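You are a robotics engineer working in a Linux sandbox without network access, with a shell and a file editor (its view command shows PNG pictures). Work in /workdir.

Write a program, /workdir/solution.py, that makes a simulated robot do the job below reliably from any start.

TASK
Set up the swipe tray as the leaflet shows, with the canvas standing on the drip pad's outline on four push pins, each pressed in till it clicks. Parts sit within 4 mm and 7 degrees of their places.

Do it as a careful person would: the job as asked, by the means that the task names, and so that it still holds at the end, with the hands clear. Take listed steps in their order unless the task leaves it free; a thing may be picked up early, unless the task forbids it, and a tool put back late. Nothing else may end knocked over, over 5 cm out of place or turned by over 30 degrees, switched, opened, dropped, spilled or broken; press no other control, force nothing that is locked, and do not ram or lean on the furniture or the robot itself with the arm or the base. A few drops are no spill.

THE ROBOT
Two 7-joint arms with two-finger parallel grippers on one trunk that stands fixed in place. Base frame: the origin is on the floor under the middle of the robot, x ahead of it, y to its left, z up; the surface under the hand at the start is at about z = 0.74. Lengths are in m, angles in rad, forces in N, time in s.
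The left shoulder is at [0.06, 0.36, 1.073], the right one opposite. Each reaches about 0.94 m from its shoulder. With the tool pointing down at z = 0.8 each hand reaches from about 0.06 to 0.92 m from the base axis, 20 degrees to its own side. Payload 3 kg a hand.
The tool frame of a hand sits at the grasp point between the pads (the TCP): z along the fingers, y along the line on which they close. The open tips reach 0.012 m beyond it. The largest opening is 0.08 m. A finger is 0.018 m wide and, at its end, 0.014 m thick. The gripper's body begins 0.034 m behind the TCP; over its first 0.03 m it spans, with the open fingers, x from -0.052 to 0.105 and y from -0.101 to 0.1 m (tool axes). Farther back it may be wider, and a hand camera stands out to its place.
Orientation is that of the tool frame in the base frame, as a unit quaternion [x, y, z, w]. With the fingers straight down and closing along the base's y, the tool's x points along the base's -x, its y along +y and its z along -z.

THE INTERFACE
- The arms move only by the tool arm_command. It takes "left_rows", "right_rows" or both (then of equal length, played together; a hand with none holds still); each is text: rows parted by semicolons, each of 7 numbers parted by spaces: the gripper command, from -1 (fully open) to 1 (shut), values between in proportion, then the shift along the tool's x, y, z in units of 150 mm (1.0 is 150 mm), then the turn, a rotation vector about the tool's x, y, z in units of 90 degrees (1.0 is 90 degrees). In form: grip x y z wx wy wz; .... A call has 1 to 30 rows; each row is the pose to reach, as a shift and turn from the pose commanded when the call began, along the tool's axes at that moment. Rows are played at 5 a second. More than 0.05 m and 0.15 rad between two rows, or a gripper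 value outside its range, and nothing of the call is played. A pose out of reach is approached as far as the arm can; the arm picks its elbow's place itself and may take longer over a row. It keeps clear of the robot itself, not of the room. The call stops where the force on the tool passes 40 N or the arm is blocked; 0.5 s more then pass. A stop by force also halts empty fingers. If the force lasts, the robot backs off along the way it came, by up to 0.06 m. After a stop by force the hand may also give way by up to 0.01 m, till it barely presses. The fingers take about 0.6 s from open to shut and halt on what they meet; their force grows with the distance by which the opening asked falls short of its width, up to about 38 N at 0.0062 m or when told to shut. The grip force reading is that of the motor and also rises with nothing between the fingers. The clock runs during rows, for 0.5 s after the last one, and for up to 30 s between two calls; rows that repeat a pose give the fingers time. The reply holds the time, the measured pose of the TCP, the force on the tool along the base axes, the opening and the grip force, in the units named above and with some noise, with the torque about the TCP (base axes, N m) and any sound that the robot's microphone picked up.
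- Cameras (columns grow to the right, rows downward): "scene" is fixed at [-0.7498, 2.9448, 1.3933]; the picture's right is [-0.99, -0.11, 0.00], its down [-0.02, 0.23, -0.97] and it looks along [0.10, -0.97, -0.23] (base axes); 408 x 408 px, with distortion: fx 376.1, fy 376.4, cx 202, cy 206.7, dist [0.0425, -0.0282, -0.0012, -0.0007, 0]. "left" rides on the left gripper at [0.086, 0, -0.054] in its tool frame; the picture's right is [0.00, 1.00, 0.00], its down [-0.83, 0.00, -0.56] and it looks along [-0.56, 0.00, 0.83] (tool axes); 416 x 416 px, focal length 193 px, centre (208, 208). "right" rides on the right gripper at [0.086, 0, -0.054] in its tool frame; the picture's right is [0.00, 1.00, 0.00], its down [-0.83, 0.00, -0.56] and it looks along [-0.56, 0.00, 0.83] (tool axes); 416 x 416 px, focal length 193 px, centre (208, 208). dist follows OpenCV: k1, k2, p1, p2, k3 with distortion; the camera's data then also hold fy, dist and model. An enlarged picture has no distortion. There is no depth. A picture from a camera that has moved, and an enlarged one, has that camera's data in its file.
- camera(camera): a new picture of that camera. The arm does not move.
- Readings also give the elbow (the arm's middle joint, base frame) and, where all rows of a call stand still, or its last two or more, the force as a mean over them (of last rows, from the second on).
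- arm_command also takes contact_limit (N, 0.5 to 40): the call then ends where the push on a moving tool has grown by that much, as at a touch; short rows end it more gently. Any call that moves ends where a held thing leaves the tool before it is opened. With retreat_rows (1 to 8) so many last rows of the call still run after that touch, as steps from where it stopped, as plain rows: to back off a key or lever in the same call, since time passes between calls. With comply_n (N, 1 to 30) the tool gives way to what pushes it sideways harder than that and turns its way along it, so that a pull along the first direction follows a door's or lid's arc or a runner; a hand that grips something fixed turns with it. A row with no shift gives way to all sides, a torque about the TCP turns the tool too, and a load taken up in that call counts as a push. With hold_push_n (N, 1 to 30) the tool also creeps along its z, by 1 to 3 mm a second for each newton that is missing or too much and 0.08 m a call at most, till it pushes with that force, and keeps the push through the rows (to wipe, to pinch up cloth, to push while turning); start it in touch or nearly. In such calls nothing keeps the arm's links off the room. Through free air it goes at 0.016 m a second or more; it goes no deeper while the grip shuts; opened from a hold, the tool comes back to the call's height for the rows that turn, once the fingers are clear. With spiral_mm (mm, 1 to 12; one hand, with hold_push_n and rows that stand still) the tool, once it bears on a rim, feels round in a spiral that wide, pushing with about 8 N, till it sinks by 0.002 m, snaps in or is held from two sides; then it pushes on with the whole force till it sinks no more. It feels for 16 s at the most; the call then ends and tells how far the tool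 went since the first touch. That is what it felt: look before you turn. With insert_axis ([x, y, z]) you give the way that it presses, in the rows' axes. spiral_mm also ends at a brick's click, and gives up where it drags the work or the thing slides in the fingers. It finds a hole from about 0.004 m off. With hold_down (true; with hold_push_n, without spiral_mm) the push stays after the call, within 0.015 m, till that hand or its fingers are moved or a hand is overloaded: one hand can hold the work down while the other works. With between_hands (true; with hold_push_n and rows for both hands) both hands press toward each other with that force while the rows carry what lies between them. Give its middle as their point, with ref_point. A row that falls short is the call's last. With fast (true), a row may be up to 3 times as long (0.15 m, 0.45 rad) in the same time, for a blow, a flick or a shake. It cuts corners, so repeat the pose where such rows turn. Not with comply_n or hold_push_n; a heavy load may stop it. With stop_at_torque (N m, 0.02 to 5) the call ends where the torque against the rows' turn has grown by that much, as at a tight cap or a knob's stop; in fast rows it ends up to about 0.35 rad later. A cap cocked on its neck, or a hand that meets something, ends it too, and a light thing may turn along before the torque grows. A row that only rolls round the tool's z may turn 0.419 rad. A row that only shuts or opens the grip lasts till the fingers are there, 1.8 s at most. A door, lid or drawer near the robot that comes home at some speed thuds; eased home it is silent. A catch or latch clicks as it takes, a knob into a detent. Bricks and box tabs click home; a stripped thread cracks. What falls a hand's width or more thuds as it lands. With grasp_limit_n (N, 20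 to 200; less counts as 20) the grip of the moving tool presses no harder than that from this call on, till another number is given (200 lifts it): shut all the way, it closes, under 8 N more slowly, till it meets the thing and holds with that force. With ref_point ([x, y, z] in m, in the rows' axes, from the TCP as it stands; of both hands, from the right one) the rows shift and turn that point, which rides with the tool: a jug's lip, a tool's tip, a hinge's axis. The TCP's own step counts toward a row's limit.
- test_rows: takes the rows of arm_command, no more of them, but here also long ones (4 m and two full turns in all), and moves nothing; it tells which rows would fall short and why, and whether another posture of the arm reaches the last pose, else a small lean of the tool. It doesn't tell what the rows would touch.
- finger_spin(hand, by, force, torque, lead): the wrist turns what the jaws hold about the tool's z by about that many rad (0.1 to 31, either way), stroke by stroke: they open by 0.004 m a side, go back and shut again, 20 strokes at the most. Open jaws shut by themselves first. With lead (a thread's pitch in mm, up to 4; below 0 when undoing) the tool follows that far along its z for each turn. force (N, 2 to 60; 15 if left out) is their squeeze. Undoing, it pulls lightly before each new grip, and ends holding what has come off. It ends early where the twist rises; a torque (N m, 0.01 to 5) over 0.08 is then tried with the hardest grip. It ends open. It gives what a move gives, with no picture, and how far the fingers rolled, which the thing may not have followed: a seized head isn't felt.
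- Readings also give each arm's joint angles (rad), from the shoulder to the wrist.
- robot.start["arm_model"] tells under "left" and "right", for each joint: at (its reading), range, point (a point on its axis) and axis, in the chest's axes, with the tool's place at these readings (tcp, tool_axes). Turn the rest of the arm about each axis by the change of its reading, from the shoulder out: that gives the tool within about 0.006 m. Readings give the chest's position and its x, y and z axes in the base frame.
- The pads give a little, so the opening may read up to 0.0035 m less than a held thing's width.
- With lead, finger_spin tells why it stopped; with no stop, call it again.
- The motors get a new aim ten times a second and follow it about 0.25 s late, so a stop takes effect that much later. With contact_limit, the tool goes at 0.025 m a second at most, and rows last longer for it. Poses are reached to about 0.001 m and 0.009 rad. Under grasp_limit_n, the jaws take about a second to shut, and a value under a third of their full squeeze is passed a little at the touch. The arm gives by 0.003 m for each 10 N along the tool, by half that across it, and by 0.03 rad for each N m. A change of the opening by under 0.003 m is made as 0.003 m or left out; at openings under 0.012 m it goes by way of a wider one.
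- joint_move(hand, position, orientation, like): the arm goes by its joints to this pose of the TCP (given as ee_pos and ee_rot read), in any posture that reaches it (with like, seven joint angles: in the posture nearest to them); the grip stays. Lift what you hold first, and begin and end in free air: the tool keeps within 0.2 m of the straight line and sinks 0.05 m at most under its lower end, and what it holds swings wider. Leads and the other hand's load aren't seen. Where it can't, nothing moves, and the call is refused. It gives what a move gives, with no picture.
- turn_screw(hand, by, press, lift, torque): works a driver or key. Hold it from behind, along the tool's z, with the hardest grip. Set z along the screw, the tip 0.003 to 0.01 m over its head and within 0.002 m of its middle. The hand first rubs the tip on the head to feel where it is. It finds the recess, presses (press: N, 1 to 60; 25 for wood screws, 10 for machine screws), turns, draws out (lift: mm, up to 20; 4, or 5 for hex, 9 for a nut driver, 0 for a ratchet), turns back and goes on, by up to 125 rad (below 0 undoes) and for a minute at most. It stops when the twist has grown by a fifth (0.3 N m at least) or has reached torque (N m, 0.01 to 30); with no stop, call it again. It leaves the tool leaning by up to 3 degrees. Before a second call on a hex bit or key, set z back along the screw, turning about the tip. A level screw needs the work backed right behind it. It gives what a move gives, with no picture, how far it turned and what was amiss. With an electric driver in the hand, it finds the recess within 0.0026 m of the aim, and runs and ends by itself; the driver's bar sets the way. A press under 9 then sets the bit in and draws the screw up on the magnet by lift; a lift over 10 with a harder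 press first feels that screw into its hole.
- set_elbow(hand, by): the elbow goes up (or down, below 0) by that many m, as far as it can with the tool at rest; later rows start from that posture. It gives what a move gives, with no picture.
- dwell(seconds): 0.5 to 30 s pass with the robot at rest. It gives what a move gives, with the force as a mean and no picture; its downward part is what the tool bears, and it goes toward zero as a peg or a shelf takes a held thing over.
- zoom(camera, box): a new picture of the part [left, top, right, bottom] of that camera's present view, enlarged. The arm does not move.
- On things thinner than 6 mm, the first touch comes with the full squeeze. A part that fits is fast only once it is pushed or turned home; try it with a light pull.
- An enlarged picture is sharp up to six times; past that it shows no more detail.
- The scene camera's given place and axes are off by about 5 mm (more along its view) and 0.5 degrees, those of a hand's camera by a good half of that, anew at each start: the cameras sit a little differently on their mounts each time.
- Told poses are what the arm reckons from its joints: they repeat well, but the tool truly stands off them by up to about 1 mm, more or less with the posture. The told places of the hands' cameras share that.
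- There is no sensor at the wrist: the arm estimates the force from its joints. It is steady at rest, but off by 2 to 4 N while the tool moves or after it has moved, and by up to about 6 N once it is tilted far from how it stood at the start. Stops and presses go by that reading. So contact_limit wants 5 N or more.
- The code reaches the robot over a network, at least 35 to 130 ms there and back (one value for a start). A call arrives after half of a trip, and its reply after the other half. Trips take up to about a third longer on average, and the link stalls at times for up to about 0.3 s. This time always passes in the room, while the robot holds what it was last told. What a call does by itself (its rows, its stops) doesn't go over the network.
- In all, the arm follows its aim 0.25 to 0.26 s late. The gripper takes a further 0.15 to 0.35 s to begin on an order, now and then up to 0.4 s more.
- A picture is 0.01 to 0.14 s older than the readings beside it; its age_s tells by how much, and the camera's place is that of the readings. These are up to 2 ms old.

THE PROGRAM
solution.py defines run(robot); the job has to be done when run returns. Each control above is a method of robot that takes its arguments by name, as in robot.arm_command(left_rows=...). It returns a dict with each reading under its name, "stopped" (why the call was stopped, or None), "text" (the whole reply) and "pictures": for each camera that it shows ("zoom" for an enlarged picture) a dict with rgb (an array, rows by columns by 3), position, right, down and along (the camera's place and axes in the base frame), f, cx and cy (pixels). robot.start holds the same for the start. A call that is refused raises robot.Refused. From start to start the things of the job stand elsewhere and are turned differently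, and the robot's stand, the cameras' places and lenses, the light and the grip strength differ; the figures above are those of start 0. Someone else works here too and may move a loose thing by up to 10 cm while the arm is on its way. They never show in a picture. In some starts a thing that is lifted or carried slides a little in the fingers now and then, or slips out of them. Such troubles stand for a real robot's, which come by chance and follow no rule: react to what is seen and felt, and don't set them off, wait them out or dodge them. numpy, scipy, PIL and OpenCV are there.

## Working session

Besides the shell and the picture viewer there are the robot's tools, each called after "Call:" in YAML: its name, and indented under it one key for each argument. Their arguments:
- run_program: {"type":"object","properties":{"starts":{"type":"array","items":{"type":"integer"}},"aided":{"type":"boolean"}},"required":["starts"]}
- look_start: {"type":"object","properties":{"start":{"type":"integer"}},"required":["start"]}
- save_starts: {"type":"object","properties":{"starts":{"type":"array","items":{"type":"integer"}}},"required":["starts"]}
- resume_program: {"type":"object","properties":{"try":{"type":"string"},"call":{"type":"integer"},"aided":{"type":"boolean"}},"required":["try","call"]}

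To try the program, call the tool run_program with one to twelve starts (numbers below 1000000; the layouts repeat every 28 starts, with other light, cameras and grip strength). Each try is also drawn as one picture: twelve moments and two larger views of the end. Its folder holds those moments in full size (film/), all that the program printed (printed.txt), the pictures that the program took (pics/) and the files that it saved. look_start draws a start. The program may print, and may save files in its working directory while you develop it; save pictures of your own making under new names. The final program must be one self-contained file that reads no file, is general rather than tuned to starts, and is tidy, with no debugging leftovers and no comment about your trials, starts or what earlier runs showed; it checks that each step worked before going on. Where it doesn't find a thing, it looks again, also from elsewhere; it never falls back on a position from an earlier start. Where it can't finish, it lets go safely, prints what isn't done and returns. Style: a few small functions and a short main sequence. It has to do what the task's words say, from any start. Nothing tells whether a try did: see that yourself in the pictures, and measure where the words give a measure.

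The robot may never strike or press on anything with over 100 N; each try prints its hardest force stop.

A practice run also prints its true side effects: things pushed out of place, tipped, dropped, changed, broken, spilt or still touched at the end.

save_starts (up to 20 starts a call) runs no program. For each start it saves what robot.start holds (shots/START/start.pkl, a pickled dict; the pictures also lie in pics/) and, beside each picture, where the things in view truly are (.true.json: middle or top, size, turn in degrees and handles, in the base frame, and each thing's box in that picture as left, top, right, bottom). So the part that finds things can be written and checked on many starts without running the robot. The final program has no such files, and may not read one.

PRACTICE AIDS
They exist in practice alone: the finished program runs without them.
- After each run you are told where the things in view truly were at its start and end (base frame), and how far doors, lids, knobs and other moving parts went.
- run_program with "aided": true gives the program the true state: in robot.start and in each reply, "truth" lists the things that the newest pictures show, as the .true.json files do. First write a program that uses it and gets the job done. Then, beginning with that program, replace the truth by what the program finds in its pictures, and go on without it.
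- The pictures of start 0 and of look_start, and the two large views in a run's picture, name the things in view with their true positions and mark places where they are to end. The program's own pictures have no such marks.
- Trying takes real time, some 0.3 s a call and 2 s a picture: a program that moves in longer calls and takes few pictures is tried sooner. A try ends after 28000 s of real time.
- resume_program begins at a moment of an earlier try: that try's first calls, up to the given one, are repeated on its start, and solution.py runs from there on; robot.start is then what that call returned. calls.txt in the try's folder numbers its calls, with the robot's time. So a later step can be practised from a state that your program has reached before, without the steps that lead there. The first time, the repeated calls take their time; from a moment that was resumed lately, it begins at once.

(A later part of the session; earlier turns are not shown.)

View /tmp/ov0.png

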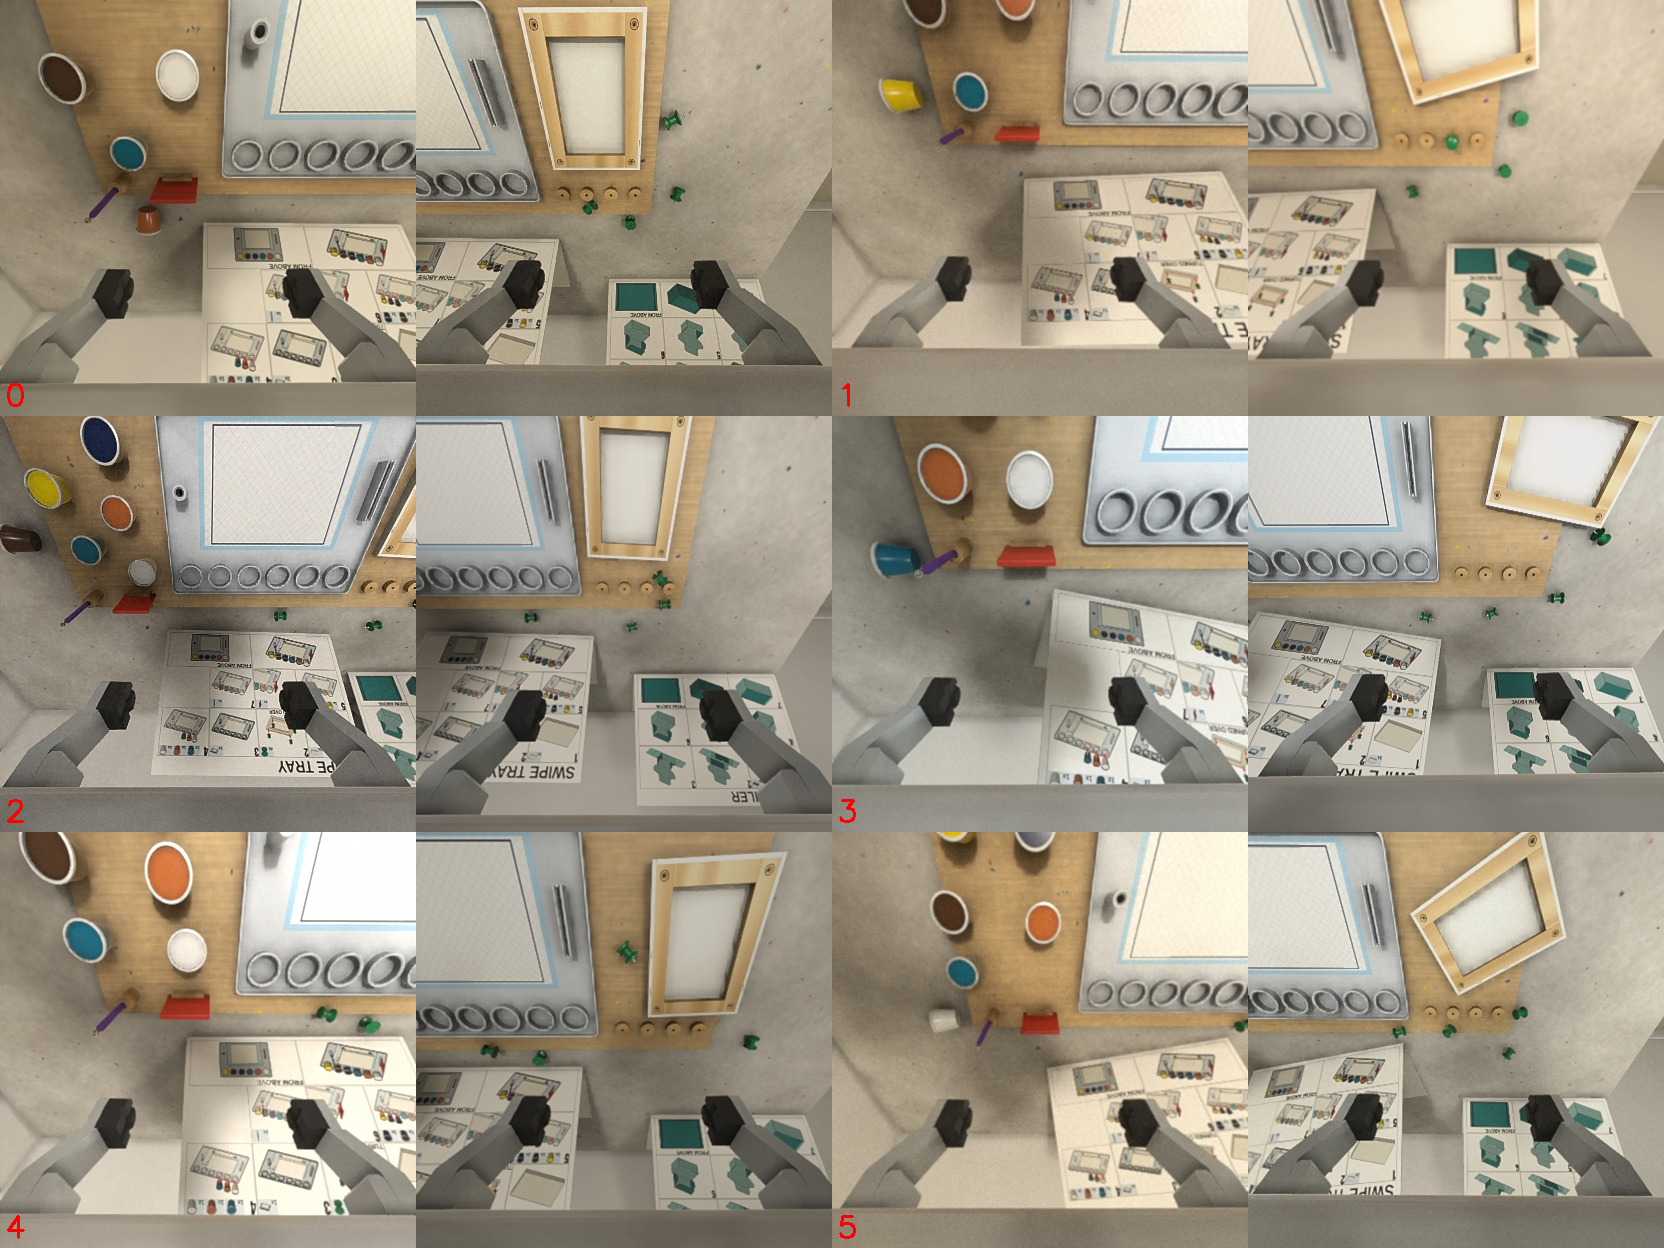

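View /tmp/ov6.png

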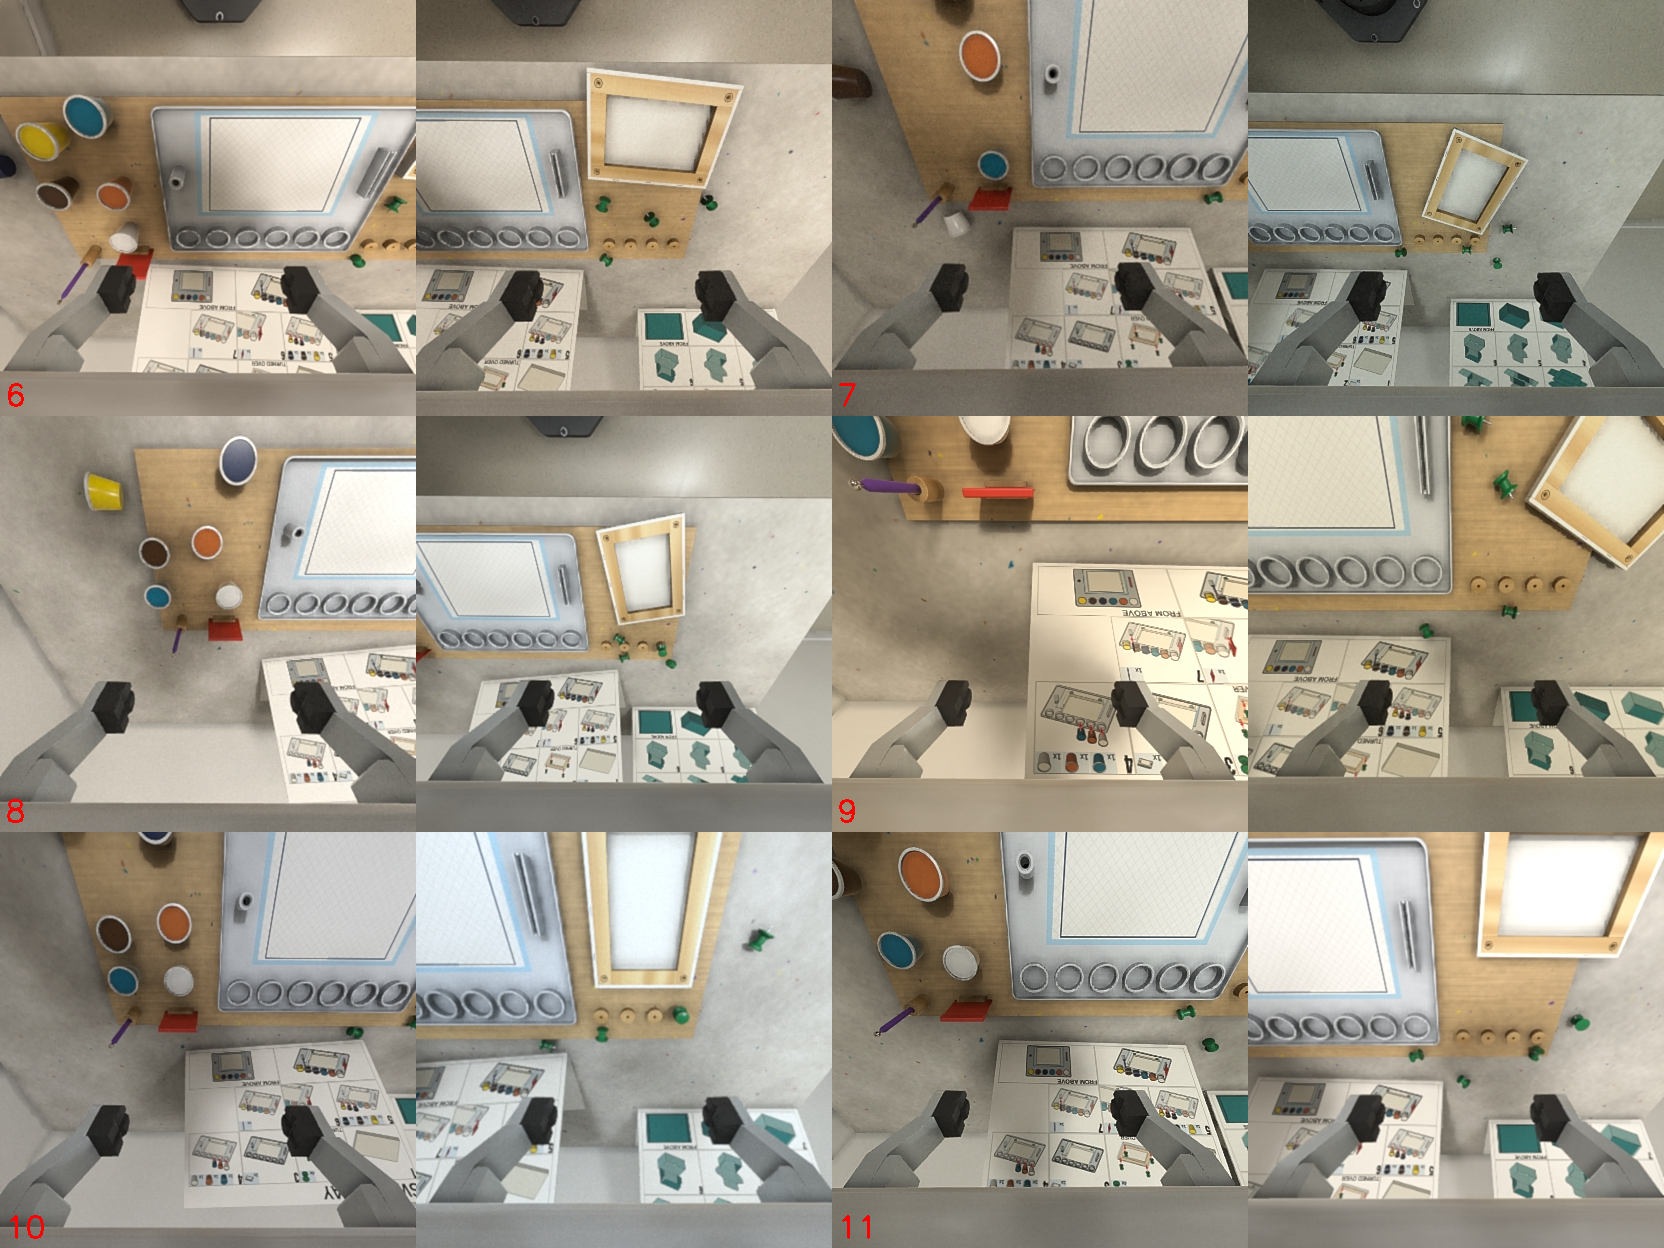

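View /tmp/ov12.png

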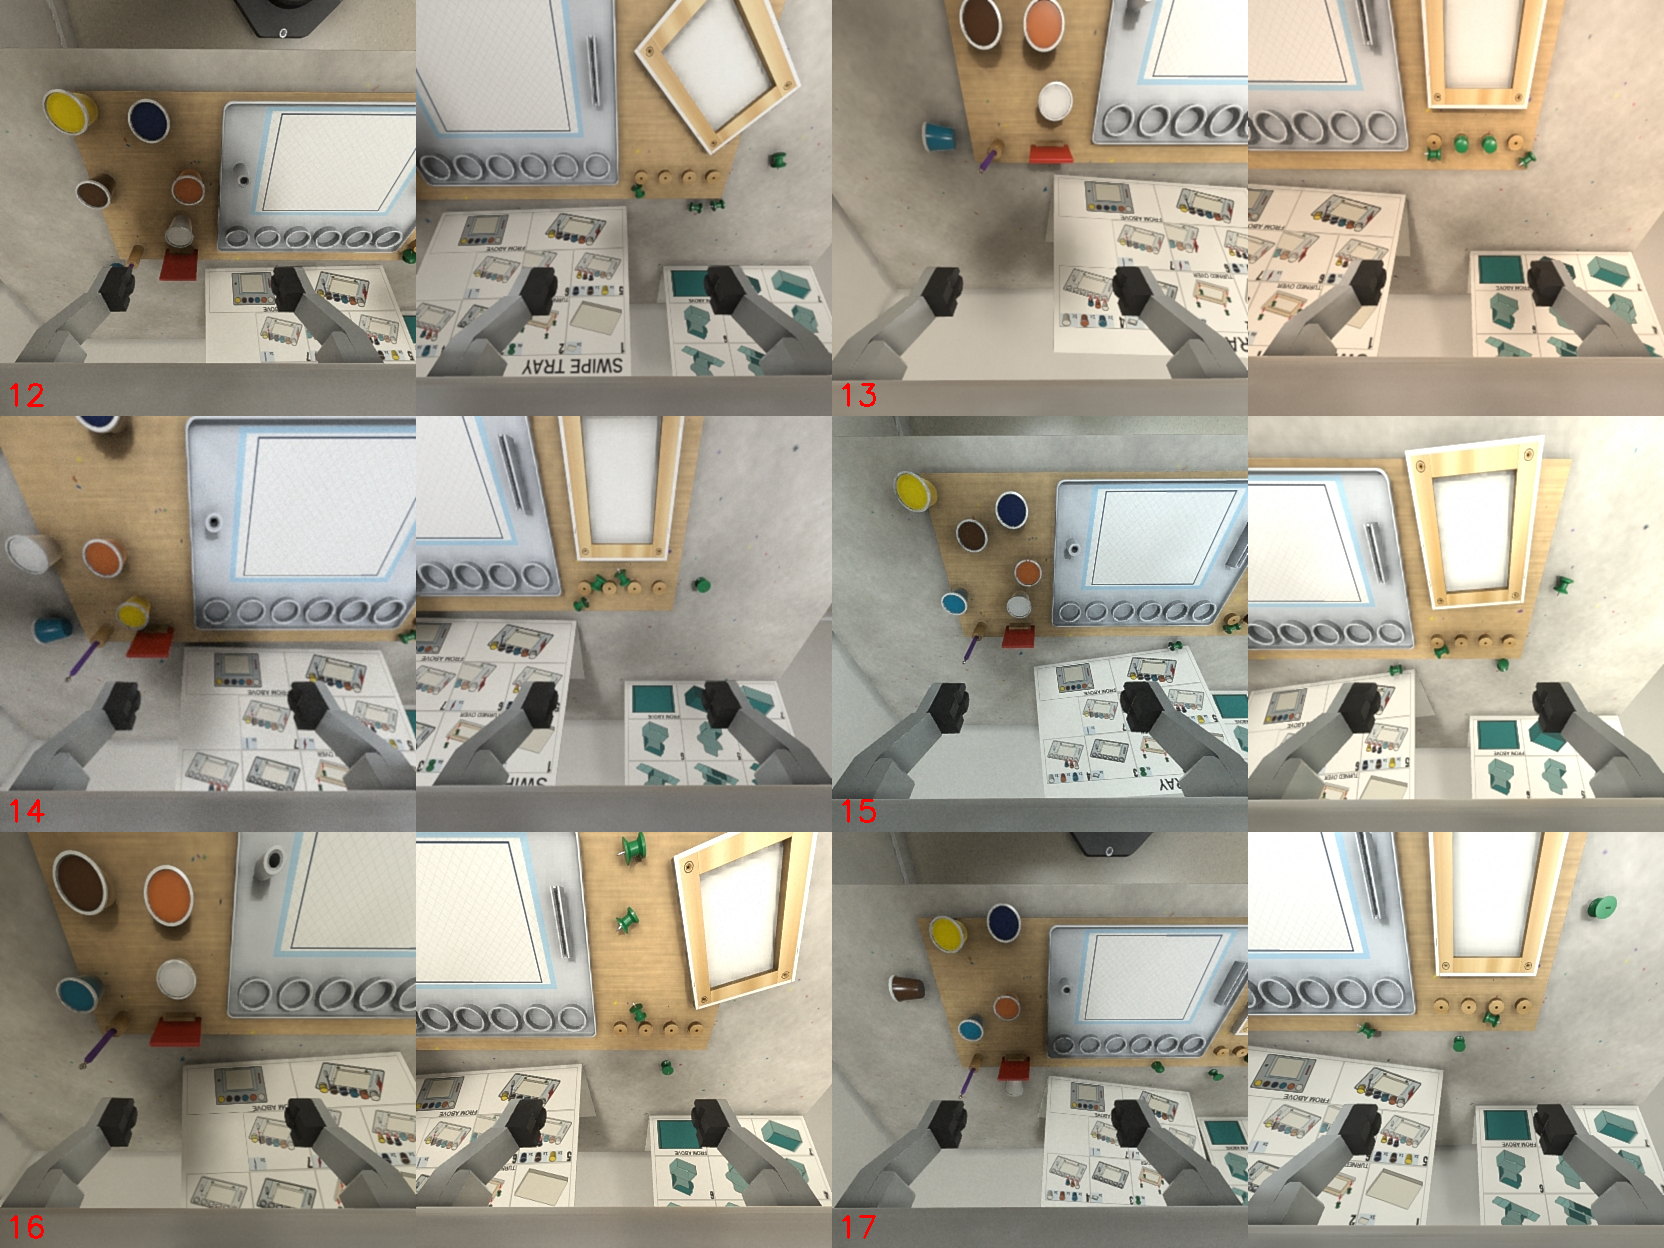

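View /tmp/ov18.png

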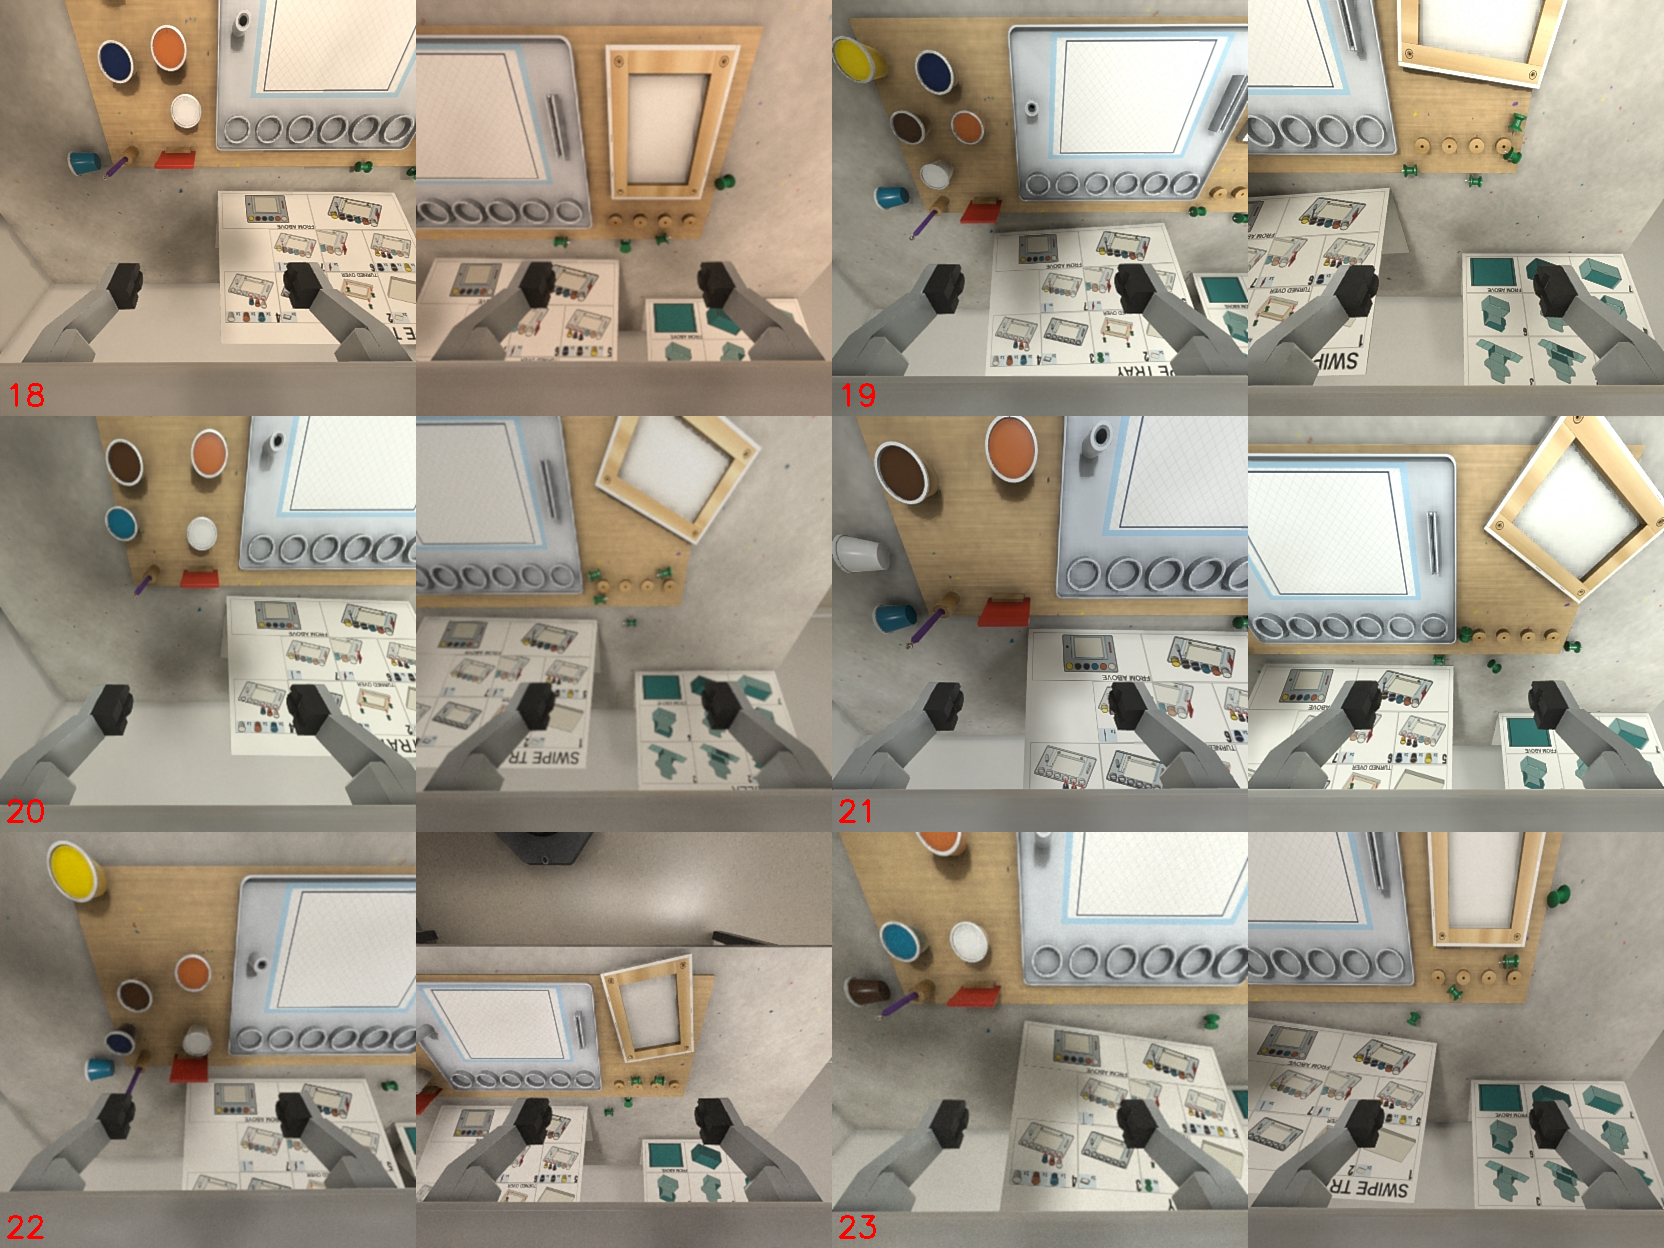

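View /tmp/ov24.png

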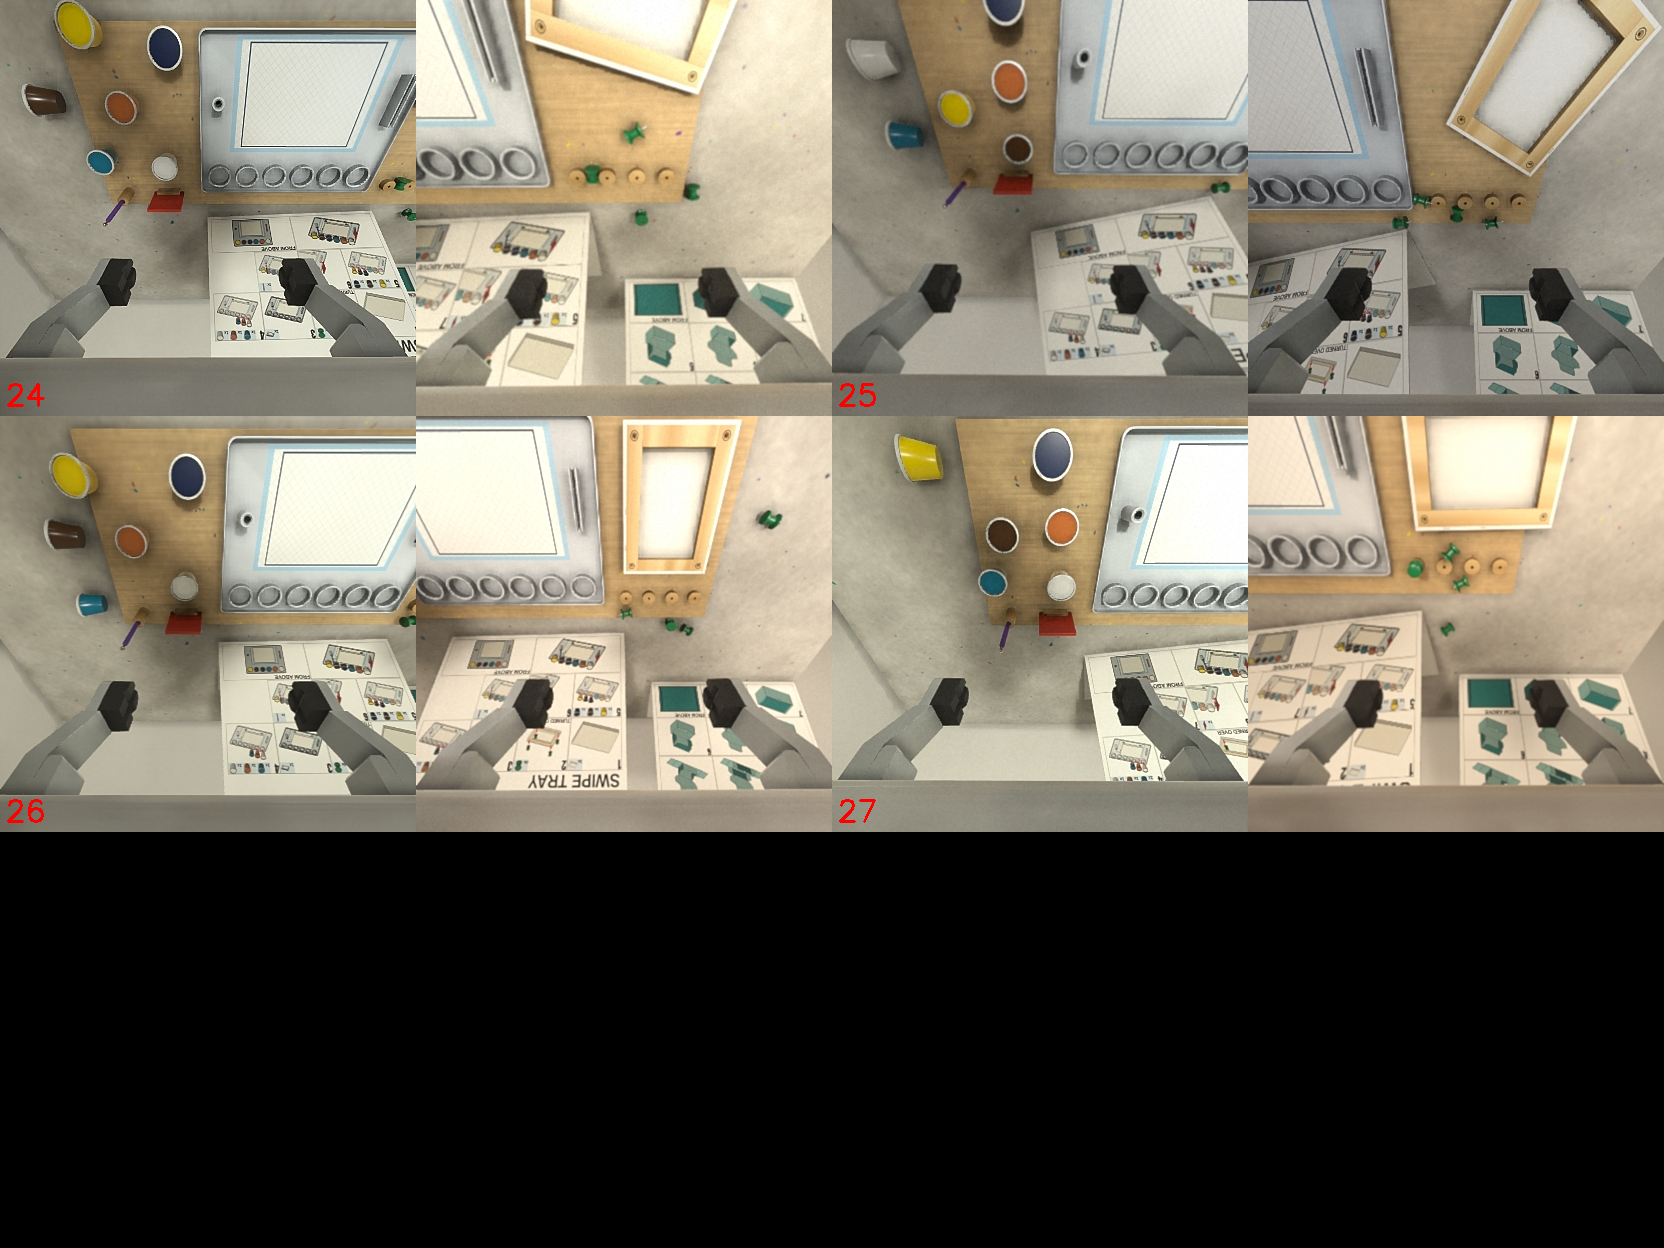

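```bash
mkdir -p /workdir/dev; cd /workdir; cat > dev/base.py <<'E'
import numpy as np, cv2, pickle
from scipy.spatial.transform import Rotation as Rot
DOWN=np.array([[-1.,0,0],[0,1,0],[0,0,-1]])
def rx(a): return Rot.from_euler('x',a,degrees=True).as_matrix()
def ry(a): return Rot.from_euler('y',a,degrees=True).as_matrix()
def rz(a): return Rot.from_euler('z',a,degrees=True).as_matrix()
class Arm:
    def __init__(s,robot,side):
        s.robot=robot; s.side=side; s.grip=-1; s.read(robot.start); s.sync()
    def read(s,r):
        s.r=r
        s.mp=np.array(r[s.side+'_ee_pos']); s.mR=Rot.from_quat(r[s.side+'_ee_rot']).as_matrix()
        s.w=r[s.side+'_grip_width']; s.F=np.array(r[s.side+'_wrist_force']); s.q=np.array(r[s.side+'_joint angles'])
    def sync(s): s.p=s.mp.copy(); s.R=s.mR.copy()
    def rows(s,p,R,step=0.045,ast=0.14,grip=None):
        d=s.R.T@(np.array(p)-s.p); w=Rot.from_matrix(s.R.T@R).as_rotvec()
        n=int(max(1,np.ceil(np.linalg.norm(d)/step),np.ceil(np.linalg.norm(w)/ast)))
        g=s.grip if grip is None else grip
        return ';'.join(' '.join('%.5f'%v for v in [g,*(d*k/n/0.15),*(w*k/n/(np.pi/2))]) for k in range(1,n+1))
    def move(s,p,R=None,step=0.045,ast=0.14,grip=None,**kw):
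        R=s.R if R is None else R
        if grip is not None: s.grip=grip
        r=s.robot.arm_command(**{s.side+'_rows':s.rows(p,R,step,ast)},**kw)
        s.read(r)
        if r['stopped']: print('STOP',r['stopped']); s.sync()
        else: s.p=np.array(p,float); s.R=R.copy()
        return r
    def pic(s): return s.robot.camera(camera=s.side)['pictures'][s.side]
    def zoom(s,box): return s.robot.zoom(camera=s.side,box=[int(b) for b in box])['pictures']['zoom']
def proj(c,P):
    d=np.asarray(P)-c['position']; z=d@c['along']
    return np.stack([c['cx']+c['f']*(d@c['right'])/z,c['cy']+c['f']*(d@c['down'])/z],-1)
def truth(r,name): return [t for t in r['truth'] if name in t['name']]
E
cat > dev/t1.py <<'E'
def run(robot):
    L=Arm(robot,'left'); R=Arm(robot,'right')
    print(robot.start.keys()); print(robot.start['truth'])
    print([m for m in dir(robot)])
    lf=truth(robot.start,'leaflet')[0]['centre']
    L.move([0.45,0.45,1.05],DOWN)
    r=R.move([0.60,lf[1],1.05],ry(-55)@DOWN)
    print(r['text'], r.keys(), r['pictures'].keys())
    c=R.pic()
    uv=proj(c,lf); print(uv)
    z=R.zoom([uv[0]-140,uv[1]-140,uv[0]+140,uv[1]+140]); print({k:v for k,v in z.items() if k!='rgb'},z['rgb'].shape)
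    for dv in (-55,0,55):
      for du in (-80,0,80):
        R.zoom([uv[0]+du-45,uv[1]+dv-45,uv[0]+du+45,uv[1]+dv+45])
E
cat dev/base.py dev/t1.py > solution.py
```

```text
(no output)
```

Call:
run_program:
  starts: [0]
  aided: true

```text
start 0: the program crashed; ended at 4 s after 4 calls; force stops 0; side effects: none; picture: runs/004_start0/film.png
truly, at the start (base frame, m): small blank canvas middle [0.49, 0.27, 0.757], turned 0.0 degrees; white paint pot middle [0.516, -0.283, 0.771], turned 25.0 degrees; copper paint pot middle [0.749, -0.365, 0.761], turned 46.0 degrees; teal paint pot middle [0.608, -0.362, 0.771], turned -77.0 degrees; navy paint pot middle [0.398, -0.299, 0.771], turned -76.0 degrees; umber paint pot middle [0.519, -0.419, 0.771], turned 114.0 degrees; swipe card middle [0.667, -0.3, 0.787], turned 0.0 degrees; dotting stylus middle [0.665, -0.396, 0.814], turned -90.0 degrees; giant push pin middle [0.512, 0.399, 0.752], turned 14.0 degrees; giant push pin middle [0.652, 0.423, 0.752], turned 70.0 degrees; giant push pin middle [0.671, 0.253, 0.761], turned -122.0 degrees; giant push pin middle [0.719, 0.332, 0.756], turned -25.0 degrees; swipe tray middle [0.52, -0.035, 0.773], turned -90.0 degrees; swipe board middle [0.535, -0.035, 0.767], turned -90.0 degrees; swipe tray leaflet middle [0.869, -0.048, 0.873], turned -91.0 degrees
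truly, at the end (base frame, m): small blank canvas middle [0.49, 0.27, 0.757], turned 0.0 degrees; copper paint pot middle [0.749, -0.365, 0.761], turned 46.0 degrees; teal paint pot middle [0.608, -0.362, 0.771], turned -77.0 degrees; navy paint pot middle [0.398, -0.299, 0.771], turned -76.0 degrees; umber paint pot middle [0.519, -0.419, 0.771], turned 114.0 degrees; swipe card middle [0.667, -0.3, 0.787], turned 0.0 degrees; giant push pin middle [0.512, 0.399, 0.752], turned 14.0 degrees; giant push pin middle [0.652, 0.423, 0.752], turned 70.0 degrees; giant push pin middle [0.671, 0.253, 0.761], turned -122.0 degrees; giant push pin middle [0.719, 0.332, 0.756], turned -25.0 degrees; swipe tray middle [0.52, -0.035, 0.773], turned -90.0 degrees; swipe board middle [0.535, -0.035, 0.767], turned -90.0 degrees; swipe tray leaflet middle [0.869, -0.048, 0.873], turned -91.0 degrees
__', '__getattr__', '__getattribute__', '__getstate__', '__gt__', '__hash__', '__init__', '__init_subclass__', '__le__', '__lt__', '__module__', '__ne__', '__new__', '__reduce__', '__reduce_ex__', '__repr__', '__setattr__', '__sizeof__', '__static_attributes__', '__str__', '__subclasshook__', '__weakref__', '_answer', '_n', 'start']
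time: 3.5
left_ee_pos: [0.45, 0.45, 1.0504]
left_ee_rot: [0.001, 1.0, 0.001, 0.0]
left_wrist_force: [0.1, -1.2, 0.7]
left_wrist_torque: [0.12, 0.11, -0.02]
left_grip_width: 0.0801
left_gripper_force: 0.0
left_joint angles: [-0.105, -0.431, -0.117, 2.567, -0.059, 1.002, -0.18]
left_elbow: [0.0021, 0.3641, 1.3941]
right_ee_pos: [0.6001, -0.0481, 1.0505]
right_ee_rot: [0.0, 0.887, -0.001, 0.462]
right_wrist_force: [1.1, 1.5, 0.1]
right_wrist_torque: [-0.17, -0.04, 0.07]
right_grip_width: 0.0801
right_gripper_force: 0.1
right_joint angles: [0.321, 0.077, 0.218, 2.201, -1.625, 0.449, 1.948]
right_elbow: [0.1539, -0.3099, 1.3822]
right joints allow a turn about the tool's z of: [0.0, -5.585]
chest position: [-0.0, -0.0001, 1.073]
chest axes: [[1.0, 0.0001, 0.0], [-0.0001, 1.0, -0.0001], [0.0, 0.0001, 1.0]] dict_keys(['stopped', 'text', 'time', 'left_ee_pos', 'left_ee_rot', 'left_wrist_force', 'left_wrist_torque', 'left_grip_width', 'left_gripper_force', 'left_joint angles', 'left_elbow', 'right_ee_pos', 'right_ee_rot', 'right_wrist_force', 'right_wrist_torque', 'right_grip_width', 'right_gripper_force', 'right_joint angles', 'right_elbow', "right joints allow a turn about the tool's z of", 'chest position', 'chest axes', 'truth', 'pictures']) dict_keys([])
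[209.26444704 137.75951647]
Traceback (most recent call last):
  File "solution.py", line 44, in run
    z=R.zoom([uv[0]-140,uv[1]-140,uv[0]+140,uv[1]+140]); print({k:v for k,v in z.items() if k!='rgb'},z['rgb'].shape)
  File "solution.py", line 29, in zoom
    def zoom(s,box): return s.robot.zoom(camera=s.side,box=[int(b) for b in box])['pictures']['zoom']
                            ~~~~~~~~~~~~^^^^^^^^^^^^^^^^^^^^^^^^^^^^^^^^^^^^^^^^^
Refused: -2 is not a number from 0 to 416
```

```bash
cd /workdir; sed -i 's/uv\[0\]-140,uv\[1\]-140,uv\[0\]+140,uv\[1\]+140/uv[0]-130,uv[1]-130,uv[0]+130,uv[1]+130/; /dir(robot)/d; /robot.start.keys/d' dev/t1.py; sed -i 's/ry(-55)/ry(-45)/; s/\[0.60,lf\[1\],1.05\]/[0.56,lf[1],1.04]/' dev/t1.py; cat dev/base.py dev/t1.py > solution.py; ls -R runs/004_start0; cat runs/004_start0/calls.txt
```

```text
runs/004_start0:
calls.txt
film
film.png
pics
printed.txt
solution.py

runs/004_start0/film:
00_0s.png
01_0s.png
02_0s.png
03_0s.png
04_0s.png
05_0s.png
06_4s.png
07_4s.png
08_4s.png
09_4s.png
10_4s.png
11_4s.png

runs/004_start0/pics:
000_left.json
000_left.png
000_right.json
000_right.png
000_scene.json
000_scene.png
003_right.json
003_right.png
1 1.5 s arm_command
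2 3.5 s arm_command
3 3.6 s camera
```

Call:
run_program:
  starts: [0]
  aided: true

```text
start 0: the program ran to its end; ended at 4 s after 13 calls; force stops 0; side effects: none; picture: runs/005_start0/film.png
truly, at the start (base frame, m): small blank canvas middle [0.49, 0.27, 0.757], turned 0.0 degrees; white paint pot middle [0.516, -0.283, 0.771], turned 25.0 degrees; copper paint pot middle [0.749, -0.365, 0.761], turned 46.0 degrees; teal paint pot middle [0.608, -0.362, 0.771], turned -77.0 degrees; navy paint pot middle [0.398, -0.299, 0.771], turned -76.0 degrees; umber paint pot middle [0.519, -0.419, 0.771], turned 114.0 degrees; swipe card middle [0.667, -0.3, 0.787], turned 0.0 degrees; dotting stylus middle [0.665, -0.396, 0.814], turned -90.0 degrees; giant push pin middle [0.512, 0.399, 0.752], turned 14.0 degrees; giant push pin middle [0.652, 0.423, 0.752], turned 70.0 degrees; giant push pin middle [0.671, 0.253, 0.761], turned -122.0 degrees; giant push pin middle [0.719, 0.332, 0.756], turned -25.0 degrees; swipe tray middle [0.52, -0.035, 0.773], turned -90.0 degrees; swipe board middle [0.535, -0.035, 0.767], turned -90.0 degrees; swipe tray leaflet middle [0.869, -0.048, 0.873], turned -91.0 degrees
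truly, at the end (base frame, m): small blank canvas middle [0.49, 0.27, 0.757], turned 0.0 degrees; copper paint pot middle [0.749, -0.365, 0.761], turned 46.0 degrees; teal paint pot middle [0.608, -0.362, 0.771], turned -77.0 degrees; navy paint pot middle [0.398, -0.299, 0.771], turned -76.0 degrees; umber paint pot middle [0.519, -0.419, 0.771], turned 114.0 degrees; swipe card middle [0.667, -0.3, 0.787], turned 0.0 degrees; giant push pin middle [0.512, 0.399, 0.752], turned 14.0 degrees; giant push pin middle [0.652, 0.423, 0.752], turned 70.0 degrees; giant push pin middle [0.671, 0.253, 0.761], turned -122.0 degrees; giant push pin middle [0.719, 0.332, 0.756], turned -25.0 degrees; swipe tray middle [0.52, -0.035, 0.773], turned -90.0 degrees; swipe board middle [0.535, -0.035, 0.767], turned -90.0 degrees; swipe tray leaflet middle [0.869, -0.048, 0.873], turned -91.0 degrees
time: 3.2
left_ee_pos: [0.4498, 0.4495, 1.0506]
left_ee_rot: [0.001, 1.0, 0.001, 0.0]
left_wrist_force: [-0.3, 0.3, 0.8]
left_wrist_torque: [-0.01, 0.06, 0.06]
left_grip_width: 0.0801
left_gripper_force: 0.0
left_joint angles: [-0.105, -0.431, -0.117, 2.567, -0.059, 1.002, -0.18]
left_elbow: [0.0021, 0.3641, 1.3941]
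right_ee_pos: [0.5597, -0.0479, 1.0395]
right_ee_rot: [0.003, 0.923, -0.002, 0.384]
right_wrist_force: [1.3, 1.0, 0.3]
right_wrist_torque: [-0.27, 0.01, 0.05]
right_grip_width: 0.0801
right_gripper_force: 0.1
right_joint angles: [0.257, 0.005, 0.307, 2.304, -1.269, 0.415, 1.665]
right_elbow: [0.1309, -0.3159, 1.3892]
right joints allow a turn about the tool's z of: [0.349, -5.236]
chest position: [-0.0001, -0.0005, 1.073]
chest axes: [[1.0, 0.0, 0.0], [0.0, 1.0, 0.0002], [0.0, -0.0002, 1.0]] dict_keys(['stopped', 'text', 'time', 'left_ee_pos', 'left_ee_rot', 'left_wrist_force', 'left_wrist_torque', 'left_grip_width', 'left_gripper_force', 'left_joint angles', 'left_elbow', 'right_ee_pos', 'right_ee_rot', 'right_wrist_force', 'right_wrist_torque', 'right_grip_width', 'right_gripper_force', 'right_joint angles', 'right_elbow', "right joints allow a turn about the tool's z of", 'chest position', 'chest axes', 'truth', 'pictures']) dict_keys([])
[209.65138722 178.40800942]
{'position': array([ 0.4595, -0.0481,  1.0171]), 'right': array([ 0.0068,  1.    , -0.0019]), 'down': array([1.858e-01, 5.000e-04, 9.826e-01]), 'along': array([ 0.9826, -0.0069, -0.1858]), 'f': 309.2, 'cx': 206.4, 'cy': 256.0, 'age_s': 0.019} (416, 416, 3)
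```

```bash
cd /workdir; ls runs/005_start0/pics; python3 -c "
import cv2,glob,numpy as np
f=sorted(glob.glob('runs/005_start0/pics/*zoom*.png'))
im=[cv2.imread(x) for x in f]
m=np.vstack([np.hstack(im[1+3*i:4+3*i]) for i in range(3)])
cv2.imwrite('/tmp/a.png',m[::-1,::-1]); cv2.imwrite('/tmp/b.png',cv2.resize(im[0][::-1,::-1],None,fx=2,fy=2))"
```

```text
000_left.json
000_left.png
000_right.json
000_right.png
000_scene.json
000_scene.png
003_right.json
003_right.png
004_zoom.json
004_zoom.png
005_zoom.json
005_zoom.png
006_zoom.json
006_zoom.png
007_zoom.json
007_zoom.png
008_zoom.json
008_zoom.png
009_zoom.json
009_zoom.png
010_zoom.json
010_zoom.png
011_zoom.json
011_zoom.png
012_zoom.json
012_zoom.png
013_zoom.json
013_zoom.png
```

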